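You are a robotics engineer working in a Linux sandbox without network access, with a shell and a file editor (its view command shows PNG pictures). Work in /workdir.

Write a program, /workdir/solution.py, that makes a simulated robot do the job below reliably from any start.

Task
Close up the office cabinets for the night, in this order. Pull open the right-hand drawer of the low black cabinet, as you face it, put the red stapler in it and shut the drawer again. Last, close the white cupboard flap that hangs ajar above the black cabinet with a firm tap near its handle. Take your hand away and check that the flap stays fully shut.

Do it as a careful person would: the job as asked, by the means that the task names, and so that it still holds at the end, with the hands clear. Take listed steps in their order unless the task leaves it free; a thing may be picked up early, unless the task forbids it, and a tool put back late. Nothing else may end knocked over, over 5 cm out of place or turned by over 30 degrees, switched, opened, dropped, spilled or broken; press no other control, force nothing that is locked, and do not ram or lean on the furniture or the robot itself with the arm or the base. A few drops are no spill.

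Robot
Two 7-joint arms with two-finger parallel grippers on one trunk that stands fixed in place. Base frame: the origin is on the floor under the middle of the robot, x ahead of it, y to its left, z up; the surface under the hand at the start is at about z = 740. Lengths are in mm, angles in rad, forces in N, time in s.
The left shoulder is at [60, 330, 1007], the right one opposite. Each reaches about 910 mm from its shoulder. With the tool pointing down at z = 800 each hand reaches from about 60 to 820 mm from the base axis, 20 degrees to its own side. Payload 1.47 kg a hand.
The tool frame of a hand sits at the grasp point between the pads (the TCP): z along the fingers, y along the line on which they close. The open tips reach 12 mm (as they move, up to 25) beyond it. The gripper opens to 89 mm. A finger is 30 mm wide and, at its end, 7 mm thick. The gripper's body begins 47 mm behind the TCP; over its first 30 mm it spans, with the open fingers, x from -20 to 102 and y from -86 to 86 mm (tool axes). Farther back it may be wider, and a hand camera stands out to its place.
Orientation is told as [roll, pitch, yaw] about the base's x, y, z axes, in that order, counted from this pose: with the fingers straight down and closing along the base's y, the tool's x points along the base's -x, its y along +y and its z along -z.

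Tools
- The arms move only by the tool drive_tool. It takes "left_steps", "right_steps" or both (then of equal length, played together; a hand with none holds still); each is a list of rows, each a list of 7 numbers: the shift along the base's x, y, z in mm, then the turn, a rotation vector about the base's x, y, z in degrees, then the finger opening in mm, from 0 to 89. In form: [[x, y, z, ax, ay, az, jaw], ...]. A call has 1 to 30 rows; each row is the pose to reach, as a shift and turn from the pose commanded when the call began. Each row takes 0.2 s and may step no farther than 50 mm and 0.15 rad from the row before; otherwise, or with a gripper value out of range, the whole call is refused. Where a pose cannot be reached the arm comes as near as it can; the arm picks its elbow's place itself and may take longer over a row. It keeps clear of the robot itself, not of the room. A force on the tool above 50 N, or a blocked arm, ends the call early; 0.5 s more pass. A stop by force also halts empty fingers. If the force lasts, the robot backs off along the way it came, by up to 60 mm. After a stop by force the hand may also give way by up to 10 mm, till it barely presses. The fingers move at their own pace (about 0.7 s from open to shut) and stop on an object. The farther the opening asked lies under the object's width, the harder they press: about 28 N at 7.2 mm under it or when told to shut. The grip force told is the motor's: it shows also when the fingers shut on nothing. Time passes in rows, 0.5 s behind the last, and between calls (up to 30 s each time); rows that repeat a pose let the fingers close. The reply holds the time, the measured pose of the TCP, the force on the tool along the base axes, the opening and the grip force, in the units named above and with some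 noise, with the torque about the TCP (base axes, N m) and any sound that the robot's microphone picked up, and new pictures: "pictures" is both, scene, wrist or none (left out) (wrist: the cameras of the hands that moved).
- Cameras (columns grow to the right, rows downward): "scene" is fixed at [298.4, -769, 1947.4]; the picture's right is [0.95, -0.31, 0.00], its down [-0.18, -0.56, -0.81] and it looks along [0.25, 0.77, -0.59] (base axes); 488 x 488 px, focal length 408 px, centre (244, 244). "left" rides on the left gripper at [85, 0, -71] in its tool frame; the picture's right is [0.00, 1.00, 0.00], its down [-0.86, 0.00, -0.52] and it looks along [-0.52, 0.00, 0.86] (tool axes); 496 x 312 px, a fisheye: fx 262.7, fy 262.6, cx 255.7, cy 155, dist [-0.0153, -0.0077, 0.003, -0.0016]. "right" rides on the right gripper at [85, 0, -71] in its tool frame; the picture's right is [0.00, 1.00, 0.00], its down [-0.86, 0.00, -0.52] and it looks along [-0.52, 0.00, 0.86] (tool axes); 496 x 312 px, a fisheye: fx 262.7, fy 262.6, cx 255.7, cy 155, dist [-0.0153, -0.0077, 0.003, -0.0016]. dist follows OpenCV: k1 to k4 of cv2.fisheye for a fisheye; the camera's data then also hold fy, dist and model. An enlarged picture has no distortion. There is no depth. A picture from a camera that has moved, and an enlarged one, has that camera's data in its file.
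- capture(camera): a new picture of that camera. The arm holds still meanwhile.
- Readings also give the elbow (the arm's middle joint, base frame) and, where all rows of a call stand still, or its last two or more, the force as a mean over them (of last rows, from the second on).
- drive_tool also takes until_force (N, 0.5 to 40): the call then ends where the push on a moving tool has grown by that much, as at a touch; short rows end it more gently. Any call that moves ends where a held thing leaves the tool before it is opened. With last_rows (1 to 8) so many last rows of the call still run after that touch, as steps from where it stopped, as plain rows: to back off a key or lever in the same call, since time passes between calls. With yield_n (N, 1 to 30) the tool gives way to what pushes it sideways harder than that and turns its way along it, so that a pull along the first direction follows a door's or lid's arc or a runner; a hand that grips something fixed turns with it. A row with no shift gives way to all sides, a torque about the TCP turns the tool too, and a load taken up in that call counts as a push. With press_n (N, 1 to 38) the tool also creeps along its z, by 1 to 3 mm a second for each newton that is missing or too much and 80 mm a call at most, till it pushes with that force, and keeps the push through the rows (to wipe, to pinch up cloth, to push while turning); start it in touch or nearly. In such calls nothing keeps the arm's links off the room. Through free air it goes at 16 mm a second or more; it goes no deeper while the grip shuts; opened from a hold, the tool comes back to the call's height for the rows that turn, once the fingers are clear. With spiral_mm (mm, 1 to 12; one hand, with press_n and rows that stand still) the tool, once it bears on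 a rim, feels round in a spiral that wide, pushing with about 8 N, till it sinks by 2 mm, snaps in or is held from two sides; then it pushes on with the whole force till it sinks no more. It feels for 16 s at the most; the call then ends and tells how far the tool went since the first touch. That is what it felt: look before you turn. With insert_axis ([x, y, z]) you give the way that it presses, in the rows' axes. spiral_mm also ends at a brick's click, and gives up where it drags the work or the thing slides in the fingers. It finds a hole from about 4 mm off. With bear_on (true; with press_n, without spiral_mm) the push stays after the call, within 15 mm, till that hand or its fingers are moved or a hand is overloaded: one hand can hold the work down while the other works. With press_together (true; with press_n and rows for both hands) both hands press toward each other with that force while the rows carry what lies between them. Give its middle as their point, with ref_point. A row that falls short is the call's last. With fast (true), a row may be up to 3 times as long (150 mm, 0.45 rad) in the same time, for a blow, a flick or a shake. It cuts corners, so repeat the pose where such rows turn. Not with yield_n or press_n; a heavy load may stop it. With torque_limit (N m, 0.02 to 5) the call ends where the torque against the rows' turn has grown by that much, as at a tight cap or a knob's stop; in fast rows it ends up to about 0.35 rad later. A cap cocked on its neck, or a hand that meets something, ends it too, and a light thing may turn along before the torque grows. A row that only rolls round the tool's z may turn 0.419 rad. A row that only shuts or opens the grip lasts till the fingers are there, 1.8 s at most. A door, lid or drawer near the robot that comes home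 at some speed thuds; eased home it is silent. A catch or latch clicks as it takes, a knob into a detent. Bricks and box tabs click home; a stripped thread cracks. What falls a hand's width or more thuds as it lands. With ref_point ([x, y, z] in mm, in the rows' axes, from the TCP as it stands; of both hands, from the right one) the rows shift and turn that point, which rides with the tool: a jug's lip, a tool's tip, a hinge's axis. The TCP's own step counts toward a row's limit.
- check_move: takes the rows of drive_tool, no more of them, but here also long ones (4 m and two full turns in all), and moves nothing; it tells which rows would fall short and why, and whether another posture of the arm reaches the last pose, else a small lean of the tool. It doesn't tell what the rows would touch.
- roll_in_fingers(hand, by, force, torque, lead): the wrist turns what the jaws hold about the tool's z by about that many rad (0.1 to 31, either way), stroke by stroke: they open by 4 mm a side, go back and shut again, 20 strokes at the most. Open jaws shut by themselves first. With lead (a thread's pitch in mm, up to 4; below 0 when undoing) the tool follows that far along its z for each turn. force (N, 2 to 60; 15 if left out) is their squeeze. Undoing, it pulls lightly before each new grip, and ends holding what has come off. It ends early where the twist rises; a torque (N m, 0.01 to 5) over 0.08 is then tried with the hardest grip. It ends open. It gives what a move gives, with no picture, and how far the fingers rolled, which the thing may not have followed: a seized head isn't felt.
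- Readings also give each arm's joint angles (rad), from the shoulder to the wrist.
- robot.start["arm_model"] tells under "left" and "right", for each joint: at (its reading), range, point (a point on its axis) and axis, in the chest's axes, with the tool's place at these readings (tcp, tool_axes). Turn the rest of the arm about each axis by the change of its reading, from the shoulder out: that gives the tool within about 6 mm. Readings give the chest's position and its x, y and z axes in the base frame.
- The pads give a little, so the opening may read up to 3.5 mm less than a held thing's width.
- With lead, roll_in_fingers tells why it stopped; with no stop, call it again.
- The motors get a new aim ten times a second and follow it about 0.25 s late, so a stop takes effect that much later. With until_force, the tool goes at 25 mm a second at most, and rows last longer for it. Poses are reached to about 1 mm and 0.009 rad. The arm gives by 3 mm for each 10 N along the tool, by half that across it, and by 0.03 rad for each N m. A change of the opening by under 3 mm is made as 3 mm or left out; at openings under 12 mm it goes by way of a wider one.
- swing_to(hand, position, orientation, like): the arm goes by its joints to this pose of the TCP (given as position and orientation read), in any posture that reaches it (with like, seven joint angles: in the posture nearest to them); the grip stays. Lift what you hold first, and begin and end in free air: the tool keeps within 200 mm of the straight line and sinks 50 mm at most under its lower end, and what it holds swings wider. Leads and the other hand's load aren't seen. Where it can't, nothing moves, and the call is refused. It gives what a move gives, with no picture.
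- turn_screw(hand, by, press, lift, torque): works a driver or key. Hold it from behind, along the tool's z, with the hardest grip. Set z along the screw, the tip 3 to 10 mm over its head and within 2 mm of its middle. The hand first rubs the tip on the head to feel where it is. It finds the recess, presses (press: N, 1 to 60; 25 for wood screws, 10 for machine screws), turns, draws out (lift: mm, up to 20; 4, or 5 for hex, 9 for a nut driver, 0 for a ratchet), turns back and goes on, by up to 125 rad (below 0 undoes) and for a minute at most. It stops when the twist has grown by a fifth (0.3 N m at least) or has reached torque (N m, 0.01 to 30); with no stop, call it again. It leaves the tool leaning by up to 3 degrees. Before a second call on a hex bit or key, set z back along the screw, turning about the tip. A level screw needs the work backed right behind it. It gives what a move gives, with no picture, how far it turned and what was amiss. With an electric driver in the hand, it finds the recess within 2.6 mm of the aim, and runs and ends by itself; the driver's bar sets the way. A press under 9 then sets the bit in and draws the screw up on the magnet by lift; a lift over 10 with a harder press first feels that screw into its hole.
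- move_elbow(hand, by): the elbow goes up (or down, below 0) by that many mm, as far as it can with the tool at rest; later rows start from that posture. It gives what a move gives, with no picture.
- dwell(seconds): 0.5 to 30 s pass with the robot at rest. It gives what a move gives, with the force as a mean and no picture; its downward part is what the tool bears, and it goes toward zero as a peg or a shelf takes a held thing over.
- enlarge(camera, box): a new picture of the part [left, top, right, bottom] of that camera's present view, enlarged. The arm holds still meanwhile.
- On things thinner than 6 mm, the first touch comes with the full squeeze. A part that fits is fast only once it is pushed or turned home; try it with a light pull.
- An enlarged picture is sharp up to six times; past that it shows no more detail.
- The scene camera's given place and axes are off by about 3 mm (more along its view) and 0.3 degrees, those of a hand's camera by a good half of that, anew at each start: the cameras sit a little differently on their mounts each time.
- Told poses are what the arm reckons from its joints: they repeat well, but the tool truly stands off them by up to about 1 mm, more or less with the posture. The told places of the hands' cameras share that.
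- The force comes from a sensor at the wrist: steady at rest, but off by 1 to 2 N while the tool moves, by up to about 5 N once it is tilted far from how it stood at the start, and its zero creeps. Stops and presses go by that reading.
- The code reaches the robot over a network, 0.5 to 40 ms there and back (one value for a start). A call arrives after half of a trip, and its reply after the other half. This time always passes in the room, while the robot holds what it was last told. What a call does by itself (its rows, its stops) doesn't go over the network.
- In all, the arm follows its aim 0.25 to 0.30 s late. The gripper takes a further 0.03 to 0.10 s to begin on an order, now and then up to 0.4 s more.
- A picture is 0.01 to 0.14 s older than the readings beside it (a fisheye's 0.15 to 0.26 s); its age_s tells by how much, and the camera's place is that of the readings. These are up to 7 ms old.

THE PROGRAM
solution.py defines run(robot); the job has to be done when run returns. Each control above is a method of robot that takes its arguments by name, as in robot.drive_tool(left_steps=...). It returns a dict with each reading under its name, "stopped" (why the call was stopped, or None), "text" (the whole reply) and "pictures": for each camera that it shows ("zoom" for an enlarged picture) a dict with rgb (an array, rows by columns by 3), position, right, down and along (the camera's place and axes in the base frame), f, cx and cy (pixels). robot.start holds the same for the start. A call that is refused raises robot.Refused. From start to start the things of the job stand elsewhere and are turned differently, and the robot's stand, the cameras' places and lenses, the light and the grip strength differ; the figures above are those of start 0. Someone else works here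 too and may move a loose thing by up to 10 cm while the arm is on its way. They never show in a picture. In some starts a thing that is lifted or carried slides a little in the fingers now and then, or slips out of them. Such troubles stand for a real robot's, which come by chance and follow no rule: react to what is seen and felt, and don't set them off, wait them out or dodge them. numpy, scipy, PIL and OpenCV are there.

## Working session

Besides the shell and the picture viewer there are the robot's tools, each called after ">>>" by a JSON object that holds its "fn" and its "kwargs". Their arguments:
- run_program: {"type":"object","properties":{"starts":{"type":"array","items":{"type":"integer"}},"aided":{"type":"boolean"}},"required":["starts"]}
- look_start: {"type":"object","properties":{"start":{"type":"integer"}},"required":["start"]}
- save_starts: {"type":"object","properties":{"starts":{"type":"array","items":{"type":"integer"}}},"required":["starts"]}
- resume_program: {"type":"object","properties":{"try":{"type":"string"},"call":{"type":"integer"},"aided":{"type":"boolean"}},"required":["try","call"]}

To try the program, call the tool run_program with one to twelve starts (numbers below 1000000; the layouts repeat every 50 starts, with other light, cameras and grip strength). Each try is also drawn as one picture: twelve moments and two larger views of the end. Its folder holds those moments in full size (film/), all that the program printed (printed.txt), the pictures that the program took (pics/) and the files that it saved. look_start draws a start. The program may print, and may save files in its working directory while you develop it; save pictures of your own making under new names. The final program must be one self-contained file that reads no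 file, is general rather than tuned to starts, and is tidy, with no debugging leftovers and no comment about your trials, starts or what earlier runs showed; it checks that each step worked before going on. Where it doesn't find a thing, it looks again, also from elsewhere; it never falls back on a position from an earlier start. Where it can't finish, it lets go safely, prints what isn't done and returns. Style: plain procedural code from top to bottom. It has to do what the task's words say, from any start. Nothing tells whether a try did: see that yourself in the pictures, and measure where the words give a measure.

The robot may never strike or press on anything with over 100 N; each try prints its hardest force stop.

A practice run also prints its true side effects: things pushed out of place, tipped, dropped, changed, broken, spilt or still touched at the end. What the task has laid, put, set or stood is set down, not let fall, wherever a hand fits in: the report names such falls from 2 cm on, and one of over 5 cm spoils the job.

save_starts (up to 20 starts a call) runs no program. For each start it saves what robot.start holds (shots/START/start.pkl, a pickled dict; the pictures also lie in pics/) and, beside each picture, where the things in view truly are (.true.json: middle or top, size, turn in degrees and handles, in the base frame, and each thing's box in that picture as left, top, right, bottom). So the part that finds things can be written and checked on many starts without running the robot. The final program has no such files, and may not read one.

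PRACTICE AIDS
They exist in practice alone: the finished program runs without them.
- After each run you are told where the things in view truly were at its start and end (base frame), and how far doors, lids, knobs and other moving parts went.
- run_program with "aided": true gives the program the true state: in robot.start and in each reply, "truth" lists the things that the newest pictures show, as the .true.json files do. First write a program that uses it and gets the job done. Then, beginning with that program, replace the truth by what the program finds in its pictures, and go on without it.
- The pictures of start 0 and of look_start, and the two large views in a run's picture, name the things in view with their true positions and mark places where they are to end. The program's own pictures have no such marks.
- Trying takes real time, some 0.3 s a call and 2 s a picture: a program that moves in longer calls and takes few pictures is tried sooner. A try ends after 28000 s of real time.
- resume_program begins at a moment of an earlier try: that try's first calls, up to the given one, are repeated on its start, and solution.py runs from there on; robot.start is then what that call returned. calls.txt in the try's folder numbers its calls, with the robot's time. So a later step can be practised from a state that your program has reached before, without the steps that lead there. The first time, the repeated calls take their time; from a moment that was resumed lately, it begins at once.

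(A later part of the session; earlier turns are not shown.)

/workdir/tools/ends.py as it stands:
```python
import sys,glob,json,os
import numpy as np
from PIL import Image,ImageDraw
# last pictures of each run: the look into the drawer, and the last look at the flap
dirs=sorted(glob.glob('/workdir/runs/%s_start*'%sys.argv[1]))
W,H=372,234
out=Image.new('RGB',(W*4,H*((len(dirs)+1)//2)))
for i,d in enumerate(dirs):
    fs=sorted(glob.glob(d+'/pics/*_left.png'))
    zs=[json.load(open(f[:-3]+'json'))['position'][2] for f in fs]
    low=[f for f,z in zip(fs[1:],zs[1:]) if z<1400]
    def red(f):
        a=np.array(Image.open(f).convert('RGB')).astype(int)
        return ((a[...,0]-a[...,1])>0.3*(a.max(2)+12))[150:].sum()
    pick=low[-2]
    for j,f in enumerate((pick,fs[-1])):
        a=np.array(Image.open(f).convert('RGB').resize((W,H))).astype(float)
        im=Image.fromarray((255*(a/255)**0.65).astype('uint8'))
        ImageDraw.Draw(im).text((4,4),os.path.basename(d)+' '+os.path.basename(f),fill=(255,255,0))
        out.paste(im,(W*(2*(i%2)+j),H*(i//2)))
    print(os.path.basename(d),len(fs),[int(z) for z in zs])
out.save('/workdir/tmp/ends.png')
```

>>> {"fn": "run_program", "kwargs": {"starts": [519,520,521,522,523,524,525,526,527,528,529,530], "aided": false}}

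```text
start 519: the program ran to its end; ended at 162 s after 92 calls; force stops 0; side effects: none; picture: runs/075_start519/film.png
truly, at the start (base frame, mm): right base drawer middle [864.0, 174.0, 841.0], slid to 0.0 (shut 0.0, open 374.0); stapler middle [844.0, 88.0, 971.0], turned -108.0 degrees; right cupboard flap middle [687.0, 285.0, 1580.0], turned to 20.0 degrees (shut 0.0, open 85.0); price list middle [544.0, 375.0, 959.0], turned 39.0 degrees; colour meter middle [442.0, -397.0, 855.0], turned -105.0 degrees; service log middle [283.0, 636.0, 961.0], turned 45.0 degrees; hole punch lever middle [710.0, 252.0, 1013.0], turned to -0.0 degrees (shut 0.0, open 16.0)
truly, at the end (base frame, mm): right base drawer middle [864.0, 174.0, 841.0], slid to 0.0 (shut 0.0, open 374.0); right cupboard flap middle [737.0, 336.0, 1571.0], turned to -0.0 degrees (shut 0.0, open 85.0); mains cable spool middle [417.0, -785.0, 925.0], turned -135.0 degrees
truly, parts that move: right base drawer slides from 0 (shut) to 374 (open) mm: 0 at the start, 0 to 296.4 on the way, 0 at the end; right cupboard flap turns from 0 (shut) to 85 (open) degrees: 20 at the start, -0 to 20 on the way, -0 at the end; hole punch lever turns from 0 (shut) to 16 (open) degrees: -0 at the start, -0 to -0 on the way, -0 at the end; stapler arm turns from 0 (shut) to 9 (open) degrees: -0 at the start, -0 to 3.8 on the way, -0 at the end; middle base drawer slides from 0 (shut) to 374 (open) mm: 0 at the start, 0 to 0 on the way, 0 at the end; right base door turns from 0 (shut) to 100 (open) degrees: 0 at the start, 0 to 0 on the way, 0 at the end
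Done: the stapler is in the shut drawer, and the flap stays shut.

start 520: the program ran to its end; ended at 116 s after 61 calls; force stops 0; side effects: none; picture: runs/075_start520/film.png
truly, at the start (base frame, mm): right base drawer middle [828.0, 138.0, 841.0], slid to 0.0 (shut 0.0, open 374.0); stapler middle [783.0, 39.0, 971.0], turned -173.0 degrees; right cupboard flap middle [652.0, 250.0, 1580.0], turned to 20.0 degrees (shut 0.0, open 85.0); price list middle [509.0, 339.0, 959.0], turned 39.0 degrees; service log middle [247.0, 601.0, 961.0], turned 45.0 degrees; colour meter middle [407.0, -432.0, 855.0], turned -105.0 degrees; grants binder middle [594.0, 608.0, 1112.0], turned -45.0 degrees; leases binder middle [547.0, 655.0, 1112.0], turned -45.0 degrees; hole punch lever middle [674.0, 217.0, 1013.0], turned to -0.0 degrees (shut 0.0, open 16.0); travel binder middle [501.0, 701.0, 1112.0], turned -45.0 degrees; middle base drawer middle [516.0, 451.0, 841.0], slid to 0.0 (shut 0.0, open 374.0)
truly, at the end (base frame, mm): right base drawer middle [828.0, 138.0, 841.0], slid to 0.0 (shut 0.0, open 374.0); right cupboard flap middle [702.0, 300.0, 1571.0], turned to -0.0 degrees (shut 0.0, open 85.0); colour meter middle [407.0, -432.0, 855.0], turned -105.0 degrees; mains cable spool middle [382.0, -820.0, 925.0], turned -135.0 degrees
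truly, parts that move: right base drawer slides from 0 (shut) to 374 (open) mm: 0 at the start, 0 to 296.3 on the way, 0 at the end; right cupboard flap turns from 0 (shut) to 85 (open) degrees: 20 at the start, -0 to 20 on the way, -0 at the end; hole punch lever turns from 0 (shut) to 16 (open) degrees: -0 at the start, -0 to -0 on the way, -0 at the end; middle base drawer slides from 0 (shut) to 374 (open) mm: 0 at the start, 0 to 0 on the way, 0 at the end; stapler arm turns from 0 (shut) to 9 (open) degrees: -0 at the start, -0 to -0 on the way, -0 at the end; right base door turns from 0 (shut) to 100 (open) degrees: 0 at the start, 0 to 0 on the way, 0 at the end
Done: the stapler is in the shut drawer, and the flap stays shut.

start 521: the program ran to its end; ended at 154 s after 87 calls; force stops 1, the hardest at 50 N; side effects: none; picture: runs/075_start521/film.png
truly, at the start (base frame, mm): right base drawer middle [899.0, 138.0, 841.0], slid to 0.0 (shut 0.0, open 374.0); stapler middle [835.0, 76.0, 971.0], turned -71.0 degrees; right cupboard flap middle [722.0, 250.0, 1580.0], turned to 20.0 degrees (shut 0.0, open 85.0); price list middle [580.0, 339.0, 959.0], turned 39.0 degrees; service log middle [318.0, 601.0, 961.0], turned 45.0 degrees; colour meter middle [477.0, -432.0, 855.0], turned -105.0 degrees
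truly, at the end (base frame, mm): right base drawer middle [899.0, 138.0, 841.0], slid to 0.0 (shut 0.0, open 374.0); right cupboard flap middle [773.0, 300.0, 1571.0], turned to 0.0 degrees (shut 0.0, open 85.0)
truly, parts that move: right base drawer slides from 0 (shut) to 374 (open) mm: 0 at the start, 0 to 295.4 on the way, 0 at the end; right cupboard flap turns from 0 (shut) to 85 (open) degrees: 20 at the start, 0 to 20 on the way, 0 at the end; stapler arm turns from 0 (shut) to 9 (open) degrees: -0 at the start, -0 to 0.3 on the way, -0 at the end; hole punch lever turns from 0 (shut) to 16 (open) degrees: -0 at the start, -0 to -0 on the way, -0 at the end; middle base drawer slides from 0 (shut) to 374 (open) mm: 0 at the start, 0 to 0 on the way, 0 at the end; right base door turns from 0 (shut) to 100 (open) degrees: 0 at the start, 0 to 0 on the way, 0 at the end
Done: the stapler is in the shut drawer, and the flap stays shut.

start 522: the program ran to its end; ended at 181 s after 113 calls; force stops 0; side effects: none; picture: runs/075_start522/film.png
truly, at the start (base frame, mm): right base drawer middle [899.0, 138.0, 841.0], slid to 0.0 (shut 0.0, open 374.0); stapler middle [875.0, 69.0, 971.0], turned -1.0 degrees; right cupboard flap middle [722.0, 250.0, 1580.0], turned to 20.0 degrees (shut 0.0, open 85.0); price list middle [580.0, 339.0, 959.0], turned 39.0 degrees; service log middle [318.0, 601.0, 961.0], turned 45.0 degrees; colour meter middle [477.0, -432.0, 855.0], turned -105.0 degrees
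truly, at the end (base frame, mm): right base drawer middle [899.0, 138.0, 841.0], slid to -0.0 (shut 0.0, open 374.0); right cupboard flap middle [773.0, 300.0, 1571.0], turned to 0.0 degrees (shut 0.0, open 85.0)
truly, parts that move: right base drawer slides from 0 (shut) to 374 (open) mm: 0 at the start, 0 to 295.9 on the way, -0 at the end; right cupboard flap turns from 0 (shut) to 85 (open) degrees: 20 at the start, 0 to 20 on the way, 0 at the end; hole punch lever turns from 0 (shut) to 16 (open) degrees: -0 at the start, -0 to -0 on the way, -0 at the end; stapler arm turns from 0 (shut) to 9 (open) degrees: -0 at the start, -0 to 0.3 on the way, -0 at the end; middle base drawer slides from 0 (shut) to 374 (open) mm: 0 at the start, 0 to 0 on the way, 0 at the end; right base door turns from 0 (shut) to 100 (open) degrees: 0 at the start, 0 to 0 on the way, 0 at the end
The stapler slipped out of the fingers.
Done: the stapler is in the shut drawer, and the flap stays shut.

start 523: the program ran to its end; ended at 125 s after 62 calls; force stops 0; side effects: none; picture: runs/075_start523/film.png
truly, at the start (base frame, mm): right base drawer middle [864.0, 174.0, 841.0], slid to 0.0 (shut 0.0, open 374.0); stapler middle [841.0, 93.0, 971.0], turned -4.0 degrees; right cupboard flap middle [687.0, 285.0, 1580.0], turned to 20.0 degrees (shut 0.0, open 85.0); price list middle [544.0, 375.0, 959.0], turned 39.0 degrees; colour meter middle [442.0, -397.0, 855.0], turned -105.0 degrees; service log middle [283.0, 636.0, 961.0], turned 45.0 degrees; hole punch lever middle [710.0, 252.0, 1013.0], turned to -0.0 degrees (shut 0.0, open 16.0)
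truly, at the end (base frame, mm): right base drawer middle [864.0, 174.0, 841.0], slid to 0.0 (shut 0.0, open 374.0); right cupboard flap middle [737.0, 336.0, 1571.0], turned to 0.0 degrees (shut 0.0, open 85.0); mains cable spool middle [417.0, -785.0, 925.0], turned -135.0 degrees
truly, parts that move: right base drawer slides from 0 (shut) to 374 (open) mm: 0 at the start, 0 to 296.6 on the way, 0 at the end; right cupboard flap turns from 0 (shut) to 85 (open) degrees: 20 at the start, 0 to 20 on the way, 0 at the end; hole punch lever turns from 0 (shut) to 16 (open) degrees: -0 at the start, -0 to -0 on the way, -0 at the end; stapler arm turns from 0 (shut) to 9 (open) degrees: -0 at the start, -0 to -0 on the way, -0 at the end; middle base drawer slides from 0 (shut) to 374 (open) mm: 0 at the start, 0 to 0 on the way, 0 at the end; right base door turns from 0 (shut) to 100 (open) degrees: 0 at the start, 0 to 0 on the way, 0 at the end
Done: the stapler is in the shut drawer, and the flap stays shut.

start 524: the program ran to its end; ended at 124 s after 62 calls; force stops 0; side effects: none; picture: runs/075_start524/film.png
truly, at the start (base frame, mm): right base drawer middle [438.0, 734.0, 841.0], slid to 0.0 (shut 0.0, open 374.0); stapler middle [479.0, 595.0, 971.0], turned -150.0 degrees; right cupboard flap middle [234.0, 688.0, 1580.0], turned to 20.0 degrees (shut 0.0, open 85.0); stapler arm middle [478.0, 594.0, 996.0], turned to -0.0 degrees (shut 0.0, open 9.0); hole punch lever middle [274.0, 680.0, 1013.0], turned to -0.0 degrees (shut 0.0, open 16.0)
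truly, at the end (base frame, mm): right base drawer middle [438.0, 734.0, 841.0], slid to -0.0 (shut 0.0, open 374.0); right cupboard flap middle [234.0, 759.0, 1571.0], turned to -0.0 degrees (shut 0.0, open 85.0)
truly, parts that move: right base drawer slides from 0 (shut) to 374 (open) mm: 0 at the start, 0 to 298.3 on the way, -0 at the end; right cupboard flap turns from 0 (shut) to 85 (open) degrees: 20 at the start, -0 to 20 on the way, -0 at the end; stapler arm turns from 0 (shut) to 9 (open) degrees: -0 at the start, -0 to -0 on the way, -0 at the end; hole punch lever turns from 0 (shut) to 16 (open) degrees: -0 at the start, -0 to -0 on the way, -0 at the end; middle base drawer slides from 0 (shut) to 374 (open) mm: 0 at the start, 0 to 0 on the way, 0 at the end; right base door turns from 0 (shut) to 100 (open) degrees: 0 at the start, 0 to 0 on the way, 0 at the end
Done: the stapler is in the shut drawer, and the flap stays shut.

start 525: the program ran to its end; ended at 152 s after 86 calls; force stops 0; side effects: none; picture: runs/075_start525/film.png
truly, at the start (base frame, mm): right base drawer middle [899.0, 138.0, 841.0], slid to 0.0 (shut 0.0, open 374.0); stapler middle [902.0, 48.0, 971.0], turned -171.0 degrees; right cupboard flap middle [722.0, 250.0, 1580.0], turned to 20.0 degrees (shut 0.0, open 85.0); price list middle [580.0, 339.0, 959.0], turned 39.0 degrees; service log middle [318.0, 601.0, 961.0], turned 45.0 degrees; colour meter middle [477.0, -432.0, 855.0], turned -105.0 degrees
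truly, at the end (base frame, mm): right base drawer middle [899.0, 138.0, 841.0], slid to -0.0 (shut 0.0, open 374.0); right cupboard flap middle [773.0, 300.0, 1571.0], turned to -0.0 degrees (shut 0.0, open 85.0)
truly, parts that move: right base drawer slides from 0 (shut) to 374 (open) mm: 0 at the start, 0 to 295.7 on the way, -0 at the end; right cupboard flap turns from 0 (shut) to 85 (open) degrees: 20 at the start, -0 to 20 on the way, -0 at the end; hole punch lever turns from 0 (shut) to 16 (open) degrees: -0 at the start, -0 to -0 on the way, -0 at the end; stapler arm turns from 0 (shut) to 9 (open) degrees: -0 at the start, -0 to 0.1 on the way, -0 at the end; middle base drawer slides from 0 (shut) to 374 (open) mm: 0 at the start, 0 to 0 on the way, 0 at the end; right base door turns from 0 (shut) to 100 (open) degrees: 0 at the start, 0 to 0 on the way, 0 at the end
Done: the stapler is in the shut drawer, and the flap stays shut.

start 526: the program ran to its end; ended at 120 s after 62 calls; force stops 0; side effects: none; picture: runs/075_start526/film.png
truly, at the start (base frame, mm): right base drawer middle [438.0, 734.0, 841.0], slid to 0.0 (shut 0.0, open 374.0); stapler middle [488.0, 634.0, 971.0], turned -86.0 degrees; right cupboard flap middle [234.0, 688.0, 1580.0], turned to 20.0 degrees (shut 0.0, open 85.0); stapler arm middle [488.0, 633.0, 996.0], turned to -0.0 degrees (shut 0.0, open 9.0); hole punch lever middle [274.0, 680.0, 1013.0], turned to -0.0 degrees (shut 0.0, open 16.0)
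truly, at the end (base frame, mm): right base drawer middle [438.0, 734.0, 841.0], slid to 0.0 (shut 0.0, open 374.0); right cupboard flap middle [234.0, 759.0, 1571.0], turned to -0.0 degrees (shut 0.0, open 85.0)
truly, parts that move: right base drawer slides from 0 (shut) to 374 (open) mm: 0 at the start, 0 to 298.1 on the way, 0 at the end; right cupboard flap turns from 0 (shut) to 85 (open) degrees: 20 at the start, -0 to 20 on the way, -0 at the end; stapler arm turns from 0 (shut) to 9 (open) degrees: -0 at the start, -0 to -0 on the way, -0 at the end; hole punch lever turns from 0 (shut) to 16 (open) degrees: -0 at the start, -0 to -0 on the way, -0 at the end; middle base drawer slides from 0 (shut) to 374 (open) mm: 0 at the start, 0 to 0 on the way, 0 at the end; right base door turns from 0 (shut) to 100 (open) degrees: 0 at the start, 0 to 0 on the way, 0 at the end
Done: the stapler is in the shut drawer, and the flap stays shut.

start 527: the program ran to its end; ended at 148 s after 86 calls; force stops 0; side effects: none; picture: runs/075_start527/film.png
truly, at the start (base frame, mm): right base drawer middle [864.0, 174.0, 841.0], slid to 0.0 (shut 0.0, open 374.0); stapler middle [835.0, 69.0, 971.0], turned -56.0 degrees; right cupboard flap middle [687.0, 285.0, 1580.0], turned to 20.0 degrees (shut 0.0, open 85.0); price list middle [544.0, 375.0, 959.0], turned 39.0 degrees; colour meter middle [442.0, -397.0, 855.0], turned -105.0 degrees; service log middle [283.0, 636.0, 961.0], turned 45.0 degrees; hole punch lever middle [710.0, 252.0, 1013.0], turned to -0.0 degrees (shut 0.0, open 16.0)
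truly, at the end (base frame, mm): right base drawer middle [864.0, 174.0, 841.0], slid to 0.0 (shut 0.0, open 374.0); right cupboard flap middle [737.0, 336.0, 1571.0], turned to 0.0 degrees (shut 0.0, open 85.0); mains cable spool middle [417.0, -785.0, 925.0], turned -135.0 degrees
truly, parts that move: right base drawer slides from 0 (shut) to 374 (open) mm: 0 at the start, 0 to 297.3 on the way, 0 at the end; right cupboard flap turns from 0 (shut) to 85 (open) degrees: 20 at the start, 0 to 20 on the way, 0 at the end; hole punch lever turns from 0 (shut) to 16 (open) degrees: -0 at the start, -0 to -0 on the way, -0 at the end; stapler arm turns from 0 (shut) to 9 (open) degrees: -0 at the start, -0 to 1 on the way, -0 at the end; middle base drawer slides from 0 (shut) to 374 (open) mm: 0 at the start, 0 to 0 on the way, 0 at the end; right base door turns from 0 (shut) to 100 (open) degrees: 0 at the start, 0 to 0 on the way, 0 at the end
Done: the stapler is in the shut drawer, and the flap stays shut.

start 528: the program ran to its end; ended at 147 s after 84 calls; force stops 0; side effects: none; picture: runs/075_start528/film.png
truly, at the start (base frame, mm): right base drawer middle [828.0, 138.0, 841.0], slid to 0.0 (shut 0.0, open 374.0); stapler middle [844.0, 77.0, 971.0], turned 45.0 degrees; right cupboard flap middle [652.0, 250.0, 1580.0], turned to 20.0 degrees (shut 0.0, open 85.0); price list middle [509.0, 339.0, 959.0], turned 39.0 degrees; service log middle [247.0, 601.0, 961.0], turned 45.0 degrees; colour meter middle [407.0, -432.0, 855.0], turned -105.0 degrees; grants binder middle [594.0, 608.0, 1112.0], turned -45.0 degrees; leases binder middle [547.0, 655.0, 1112.0], turned -45.0 degrees; hole punch lever middle [674.0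, 217.0, 1013.0], turned to -0.0 degrees (shut 0.0, open 16.0); travel binder middle [501.0, 701.0, 1112.0], turned -45.0 degrees; middle base drawer middle [516.0, 451.0, 841.0], slid to 0.0 (shut 0.0, open 374.0)
truly, at the end (base frame, mm): right base drawer middle [828.0, 138.0, 841.0], slid to 0.0 (shut 0.0, open 374.0); right cupboard flap middle [702.0, 300.0, 1571.0], turned to -0.0 degrees (shut 0.0, open 85.0); colour meter middle [407.0, -432.0, 855.0], turned -105.0 degrees; mains cable spool middle [382.0, -820.0, 925.0], turned -135.0 degrees
truly, parts that move: right base drawer slides from 0 (shut) to 374 (open) mm: 0 at the start, 0 to 296.5 on the way, 0 at the end; right cupboard flap turns from 0 (shut) to 85 (open) degrees: 20 at the start, -0 to 20 on the way, -0 at the end; hole punch lever turns from 0 (shut) to 16 (open) degrees: -0 at the start, -0 to -0 on the way, -0 at the end; middle base drawer slides from 0 (shut) to 374 (open) mm: 0 at the start, 0 to 0 on the way, 0 at the end; stapler arm turns from 0 (shut) to 9 (open) degrees: -0 at the start, -0 to 3.7 on the way, -0 at the end; right base door turns from 0 (shut) to 100 (open) degrees: 0 at the start, 0 to 0 on the way, 0 at the end
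Done: the stapler is in the shut drawer, and the flap stays shut.

start 529: the program ran to its end; ended at 129 s after 72 calls; force stops 1, the hardest at 50 N; side effects: none; picture: runs/075_start529/film.png
truly, at the start (base frame, mm): right base drawer middle [438.0, 684.0, 841.0], slid to 0.0 (shut 0.0, open 374.0); stapler middle [482.0, 625.0, 971.0], turned 12.0 degrees; right cupboard flap middle [234.0, 638.0, 1580.0], turned to 20.0 degrees (shut 0.0, open 85.0); hole punch lever middle [274.0, 630.0, 1013.0], turned to -0.0 degrees (shut 0.0, open 16.0); stapler arm middle [483.0, 625.0, 996.0], turned to -0.0 degrees (shut 0.0, open 9.0); hole punch middle [270.0, 640.0, 974.0], turned 20.0 degrees; sealed deionised water bottle middle [630.0, 630.0, 1110.0], turned -30.0 degrees
truly, at the end (base frame, mm): right base drawer middle [438.0, 684.0, 841.0], slid to -0.0 (shut 0.0, open 374.0); right cupboard flap middle [234.0, 709.0, 1571.0], turned to 0.0 degrees (shut 0.0, open 85.0)
truly, parts that move: right base drawer slides from 0 (shut) to 374 (open) mm: 0 at the start, 0 to 298.7 on the way, -0 at the end; right cupboard flap turns from 0 (shut) to 85 (open) degrees: 20 at the start, 0 to 20 on the way, 0 at the end; hole punch lever turns from 0 (shut) to 16 (open) degrees: -0 at the start, -0 to -0 on the way, -0 at the end; stapler arm turns from 0 (shut) to 9 (open) degrees: -0 at the start, -0 to -0 on the way, -0 at the end; middle base drawer slides from 0 (shut) to 374 (open) mm: 0 at the start, 0 to 0 on the way, 0 at the end; right base door turns from 0 (shut) to 100 (open) degrees: 0 at the start, 0 to 0 on the way, 0 at the end
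Done: the stapler is in the shut drawer, and the flap stays shut.

start 530: the program ran to its end; ended at 126 s after 62 calls; force stops 0; side effects: none; picture: runs/075_start530/film.png
truly, at the start (base frame, mm): right base drawer middle [899.0, 138.0, 841.0], slid to 0.0 (shut 0.0, open 374.0); stapler middle [884.0, 57.0, 971.0], turned -165.0 degrees; right cupboard flap middle [722.0, 250.0, 1580.0], turned to 20.0 degrees (shut 0.0, open 85.0); price list middle [580.0, 339.0, 959.0], turned 39.0 degrees; service log middle [318.0, 601.0, 961.0], turned 45.0 degrees; colour meter middle [477.0, -432.0, 855.0], turned -105.0 degrees
truly, at the end (base frame, mm): right base drawer middle [899.0, 138.0, 841.0], slid to 0.0 (shut 0.0, open 374.0); right cupboard flap middle [773.0, 300.0, 1571.0], turned to 0.0 degrees (shut 0.0, open 85.0)
truly, parts that move: right base drawer slides from 0 (shut) to 374 (open) mm: 0 at the start, 0 to 295.8 on the way, 0 at the end; right cupboard flap turns from 0 (shut) to 85 (open) degrees: 20 at the start, 0 to 20 on the way, 0 at the end; hole punch lever turns from 0 (shut) to 16 (open) degrees: -0 at the start, -0 to -0 on the way, -0 at the end; stapler arm turns from 0 (shut) to 9 (open) degrees: -0 at the start, -0 to -0 on the way, -0 at the end; middle base drawer slides from 0 (shut) to 374 (open) mm: 0 at the start, 0 to 0 on the way, 0 at the end; right base door turns from 0 (shut) to 100 (open) degrees: 0 at the start, 0 to 0 on the way, 0 at the end
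Done: the stapler is in the shut drawer, and the flap stays shut.
```

```bash
cd /workdir && cmp solution.py tmp/solution_clean_v6.py && echo same && python3 tools/ends.py 075 && cat tools/strip.py && ls runs/075_start522 runs/075_start522/pics | head -60 && cat runs/075_start522/calls.txt | sed -n 1,120p | awk '{printf "%s %s %s | ", $1,$2,$4}'
```

```text
same
075_start519 21 [1299, 1298, 1297, 1298, 1157, 1106, 1070, 1070, 1084, 1299, 1183, 1183, 1176, 1120, 1078, 1078, 1090, 1298, 1299, 1574, 1574]
075_start520 13 [1299, 1298, 1298, 1298, 1179, 1126, 1086, 1086, 1099, 1298, 1298, 1573, 1574]
075_start521 19 [1299, 1298, 1298, 1299, 1191, 1140, 1104, 1104, 1116, 1297, 1182, 1129, 1088, 1088, 1100, 1297, 1298, 1574, 1574]
075_start522 26 [1299, 1298, 1298, 1298, 1190, 1143, 1116, 1116, 1128, 1298, 1189, 1135, 1099, 1099, 1111, 1298, 1034, 977, 935, 935, 947, 1298, 1298, 1574, 1574, 1574]
075_start523 13 [1299, 1298, 1298, 1298, 1187, 1135, 1100, 1100, 1112, 1298, 1298, 1574, 1574]
075_start524 13 [1299, 1298, 1297, 1299, 1162, 1105, 1059, 1059, 1071, 1299, 1299, 1575, 1574]
075_start525 19 [1299, 1298, 1298, 1298, 1168, 1128, 1108, 1108, 1119, 1298, 1181, 1128, 1091, 1092, 1104, 1299, 1298, 1574, 1574]
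075_start526 13 [1299, 1298, 1297, 1298, 1176, 1120, 1077, 1078, 1090, 1299, 1299, 1574, 1574]
075_start527 19 [1299, 1298, 1299, 1299, 1190, 1145, 1111, 1112, 1125, 1298, 1180, 1128, 1088, 1089, 1101, 1299, 1298, 1574, 1574]
075_start528 19 [1299, 1298, 1299, 1298, 1183, 1134, 1100, 1101, 1112, 1298, 1182, 1129, 1088, 1089, 1101, 1298, 1298, 1574, 1575]
075_start529 16 [1299, 1298, 1298, 1298, 1176, 1120, 1177, 1177, 1121, 1077, 1077, 1089, 1298, 1299, 1574, 1574]
075_start530 13 [1299, 1298, 1297, 1298, 1168, 1121, 1095, 1095, 1108, 1299, 1298, 1574, 1574]
import sys,glob,os
import numpy as np
from PIL import Image,ImageDraw
d=sys.argv[1]; a0,a1=int(sys.argv[2]),int(sys.argv[3])
fs=sorted(glob.glob('/workdir/runs/%s/pics/*_left.png'%d))[a0:a1]
W,H=248,156; n=6
out=Image.new('RGB',(W*n,H*((len(fs)+n-1)//n)))
for i,f in enumerate(fs):
    a=np.array(Image.open(f).convert('RGB').resize((W,H))).astype(float)
    im=Image.fromarray((255*(a/255)**0.65).astype('uint8'))
    ImageDraw.Draw(im).text((4,4),d[4:]+' '+os.path.basename(f)[:3],fill=(255,255,0))
    out.paste(im,(W*(i%n),H*(i//n)))
out.save(sys.argv[4])
runs/075_start522:
calls.txt
film
film.png
pics
printed.txt
solution.py

runs/075_start522/pics:
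000_left.json
000_left.png
000_right.json
000_right.png
000_scene.json
000_scene.png
005_left.json
005_left.png
019_left.json
019_left.png
023_left.json
023_left.png
027_left.json
027_left.png
031_left.json
031_left.png
034_left.json
034_left.png
038_left.json
038_left.png
041_left.json
041_left.png
051_left.json
051_left.png
055_left.json
055_left.png
058_left.json
058_left.png
062_left.json
062_left.png
065_left.json
065_left.png
069_left.json
069_left.png
077_left.json
077_left.png
081_left.json
081_left.png
085_left.json
085_left.png
088_left.json
088_left.png
092_left.json
092_left.png
095_left.json
095_left.png
104_left.json
104_left.png
117_left.json
117_left.png
121_left.json
1 2.2 drive_tool | 2 10.9 drive_tool | 3 11.9 dwell | 4 11.9 capture | 5 12.9 drive_tool | 6 16.1 drive_tool | 7 18.7 drive_tool | 8 20.2 drive_tool | 9 32.7 drive_tool | 10 34.7 drive_tool | 11 36.6 drive_tool | 12 37.4 drive_tool | 13 40.1 drive_tool | 14 41.1 dwell | 15 41.1 capture | 16 42.9 drive_tool | 17 43.6 drive_tool | 18 44.6 dwell | 19 44.6 capture | 20 49.2 drive_tool | 21 50.2 dwell | 22 50.2 capture | 23 53.8 drive_tool | 24 54.8 dwell | 25 54.8 capture | 26 57.1 drive_tool | 27 58.1 dwell | 28 58.1 capture | 29 59.8 drive_tool | 30 60.8 dwell | 31 60.8 capture | 32 61.6 drive_tool | 33 62.6 dwell | 34 62.6 capture | 35 64.3 drive_tool | 36 65.9 drive_tool | 37 67.4 drive_tool | 38 68.7 drive_tool | 39 71.0 drive_tool | 40 71.8 drive_tool | 41 72.8 dwell | 42 72.8 capture | 43 75.5 drive_tool | 44 76.5 dwell | 45 76.5 capture | 46 80.2 drive_tool | 47 81.2 dwell | 48 81.2 capture | 49 83.6 drive_tool | 50 84.6 dwell | 51 84.6 capture | 52 86.4 drive_tool | 53 87.4 dwell | 54 87.4 capture | 55 88.2 drive_tool | 56 89.2 dwell | 57 89.2 capture | 58 92.0 drive_tool | 59 93.7 drive_tool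 | 60 95.2 drive_tool | 61 97.5 drive_tool | 62 98.2 drive_tool | 63 99.2 dwell | 64 99.2 capture | 65 101.6 drive_tool | 66 102.6 dwell | 67 102.6 capture | 68 106.3 drive_tool | 69 107.3 dwell | 70 107.3 capture | 71 109.7 drive_tool | 72 110.7 dwell | 73 110.7 capture | 74 112.7 drive_tool | 75 113.7 dwell | 76 113.7 capture | 77 114.6 drive_tool | 78 115.6 dwell | 79 115.6 capture | 80 116.8 drive_tool | 81 118.2 drive_tool | 82 119.8 drive_tool | 83 121.7 drive_tool | 84 123.6 drive_tool | 85 124.4 drive_tool | 86 125.4 dwell | 87 125.4 capture | 88 129.5 drive_tool | 89 132.0 drive_tool | 90 133.6 drive_tool | 91 146.5 drive_tool | 92 148.4 drive_tool | 93 150.4 drive_tool | 94 151.1 drive_tool | 95 153.9 drive_tool | 96 154.9 dwell | 97 154.9 capture | 98 155.6 drive_tool | 99 159.2 drive_tool | 100 160.2 dwell | 101 160.2 capture | 102 162.7 drive_tool | 103 165.3 drive_tool | 104 167.8 dwell | 105 169.5 drive_tool | 106 170.5 dwell | 107 170.5 capture | 108 173.4 drive_tool | 109 175.0 drive_tool | 110 177.5 dwell | 111 180.3 drive_tool | 112 181.3 dwell | 113 181.3 capture | 
```

View /workdir/tmp/ends.png

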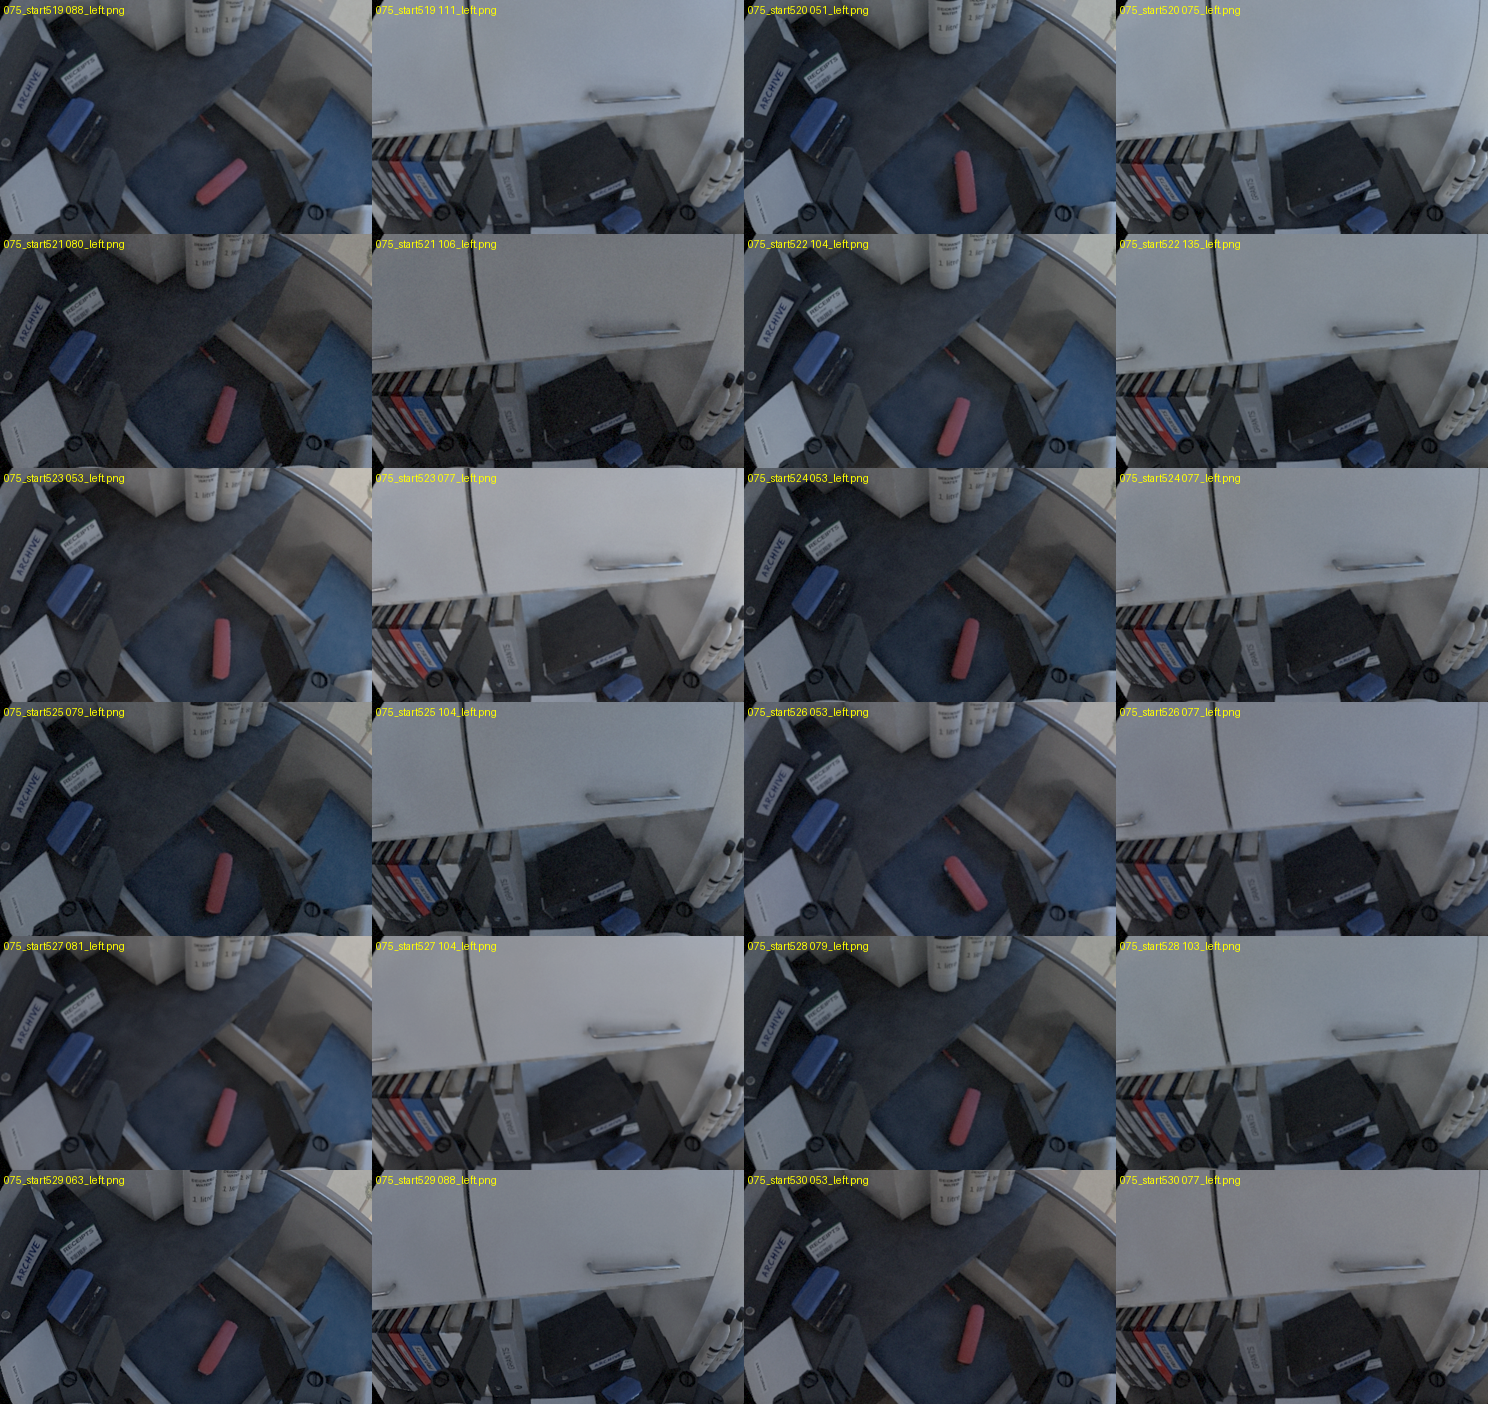

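View /workdir/runs/075_start522/film.png

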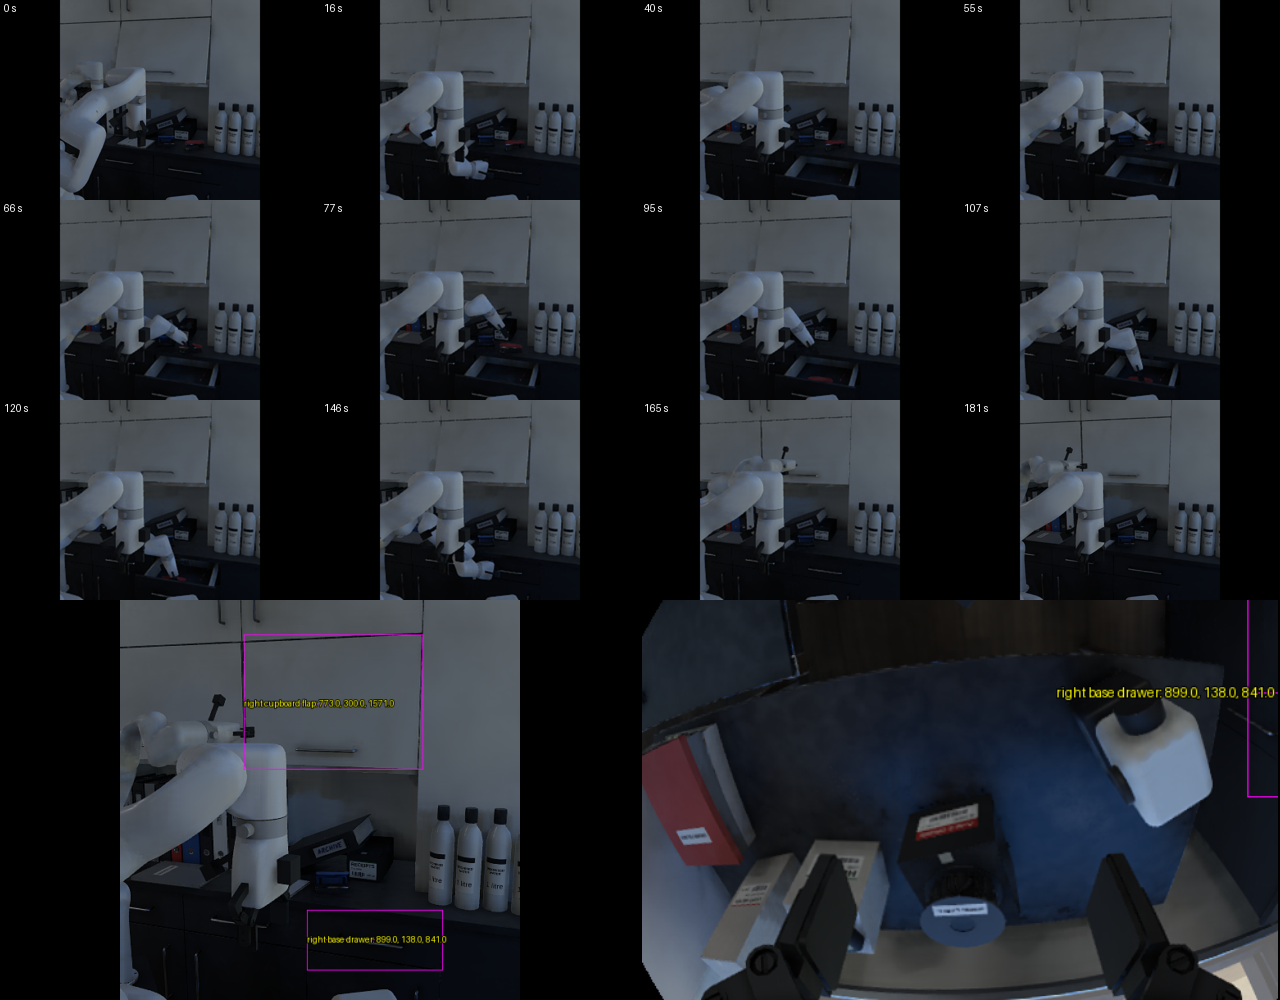

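```bash
cd /workdir && python3 tools/strip.py 075_start522 3 27 tmp/s.png && for s in 521 529; do echo == $s; tail -14 runs/075_start$s/calls.txt | awk '{printf "%s %s %s | ", $1,$2,$4}'; echo; done; python3 -m pyflakes solution.py 2>&1 | head
```

```text
== 521
74 135.9 dwell | 75 135.9 capture | 76 136.7 drive_tool | 77 137.9 swing_to | 78 140.7 drive_tool | 79 141.7 dwell | 80 141.7 capture | 81 144.3 drive_tool | 82 145.9 drive_tool | 83 148.1 drive_tool | 84 150.6 dwell | 85 152.6 drive_tool | 86 153.6 dwell | 87 153.6 capture | 
== 529
59 113.2 drive_tool | 60 114.2 dwell | 61 114.2 capture | 62 115.0 drive_tool | 63 117.8 drive_tool | 64 118.9 dwell | 65 118.9 capture | 66 120.8 drive_tool | 67 122.5 drive_tool | 68 123.9 drive_tool | 69 126.4 dwell | 70 128.2 drive_tool | 71 129.2 dwell | 72 129.2 capture | 
python3.13: No module named pyflakes
```

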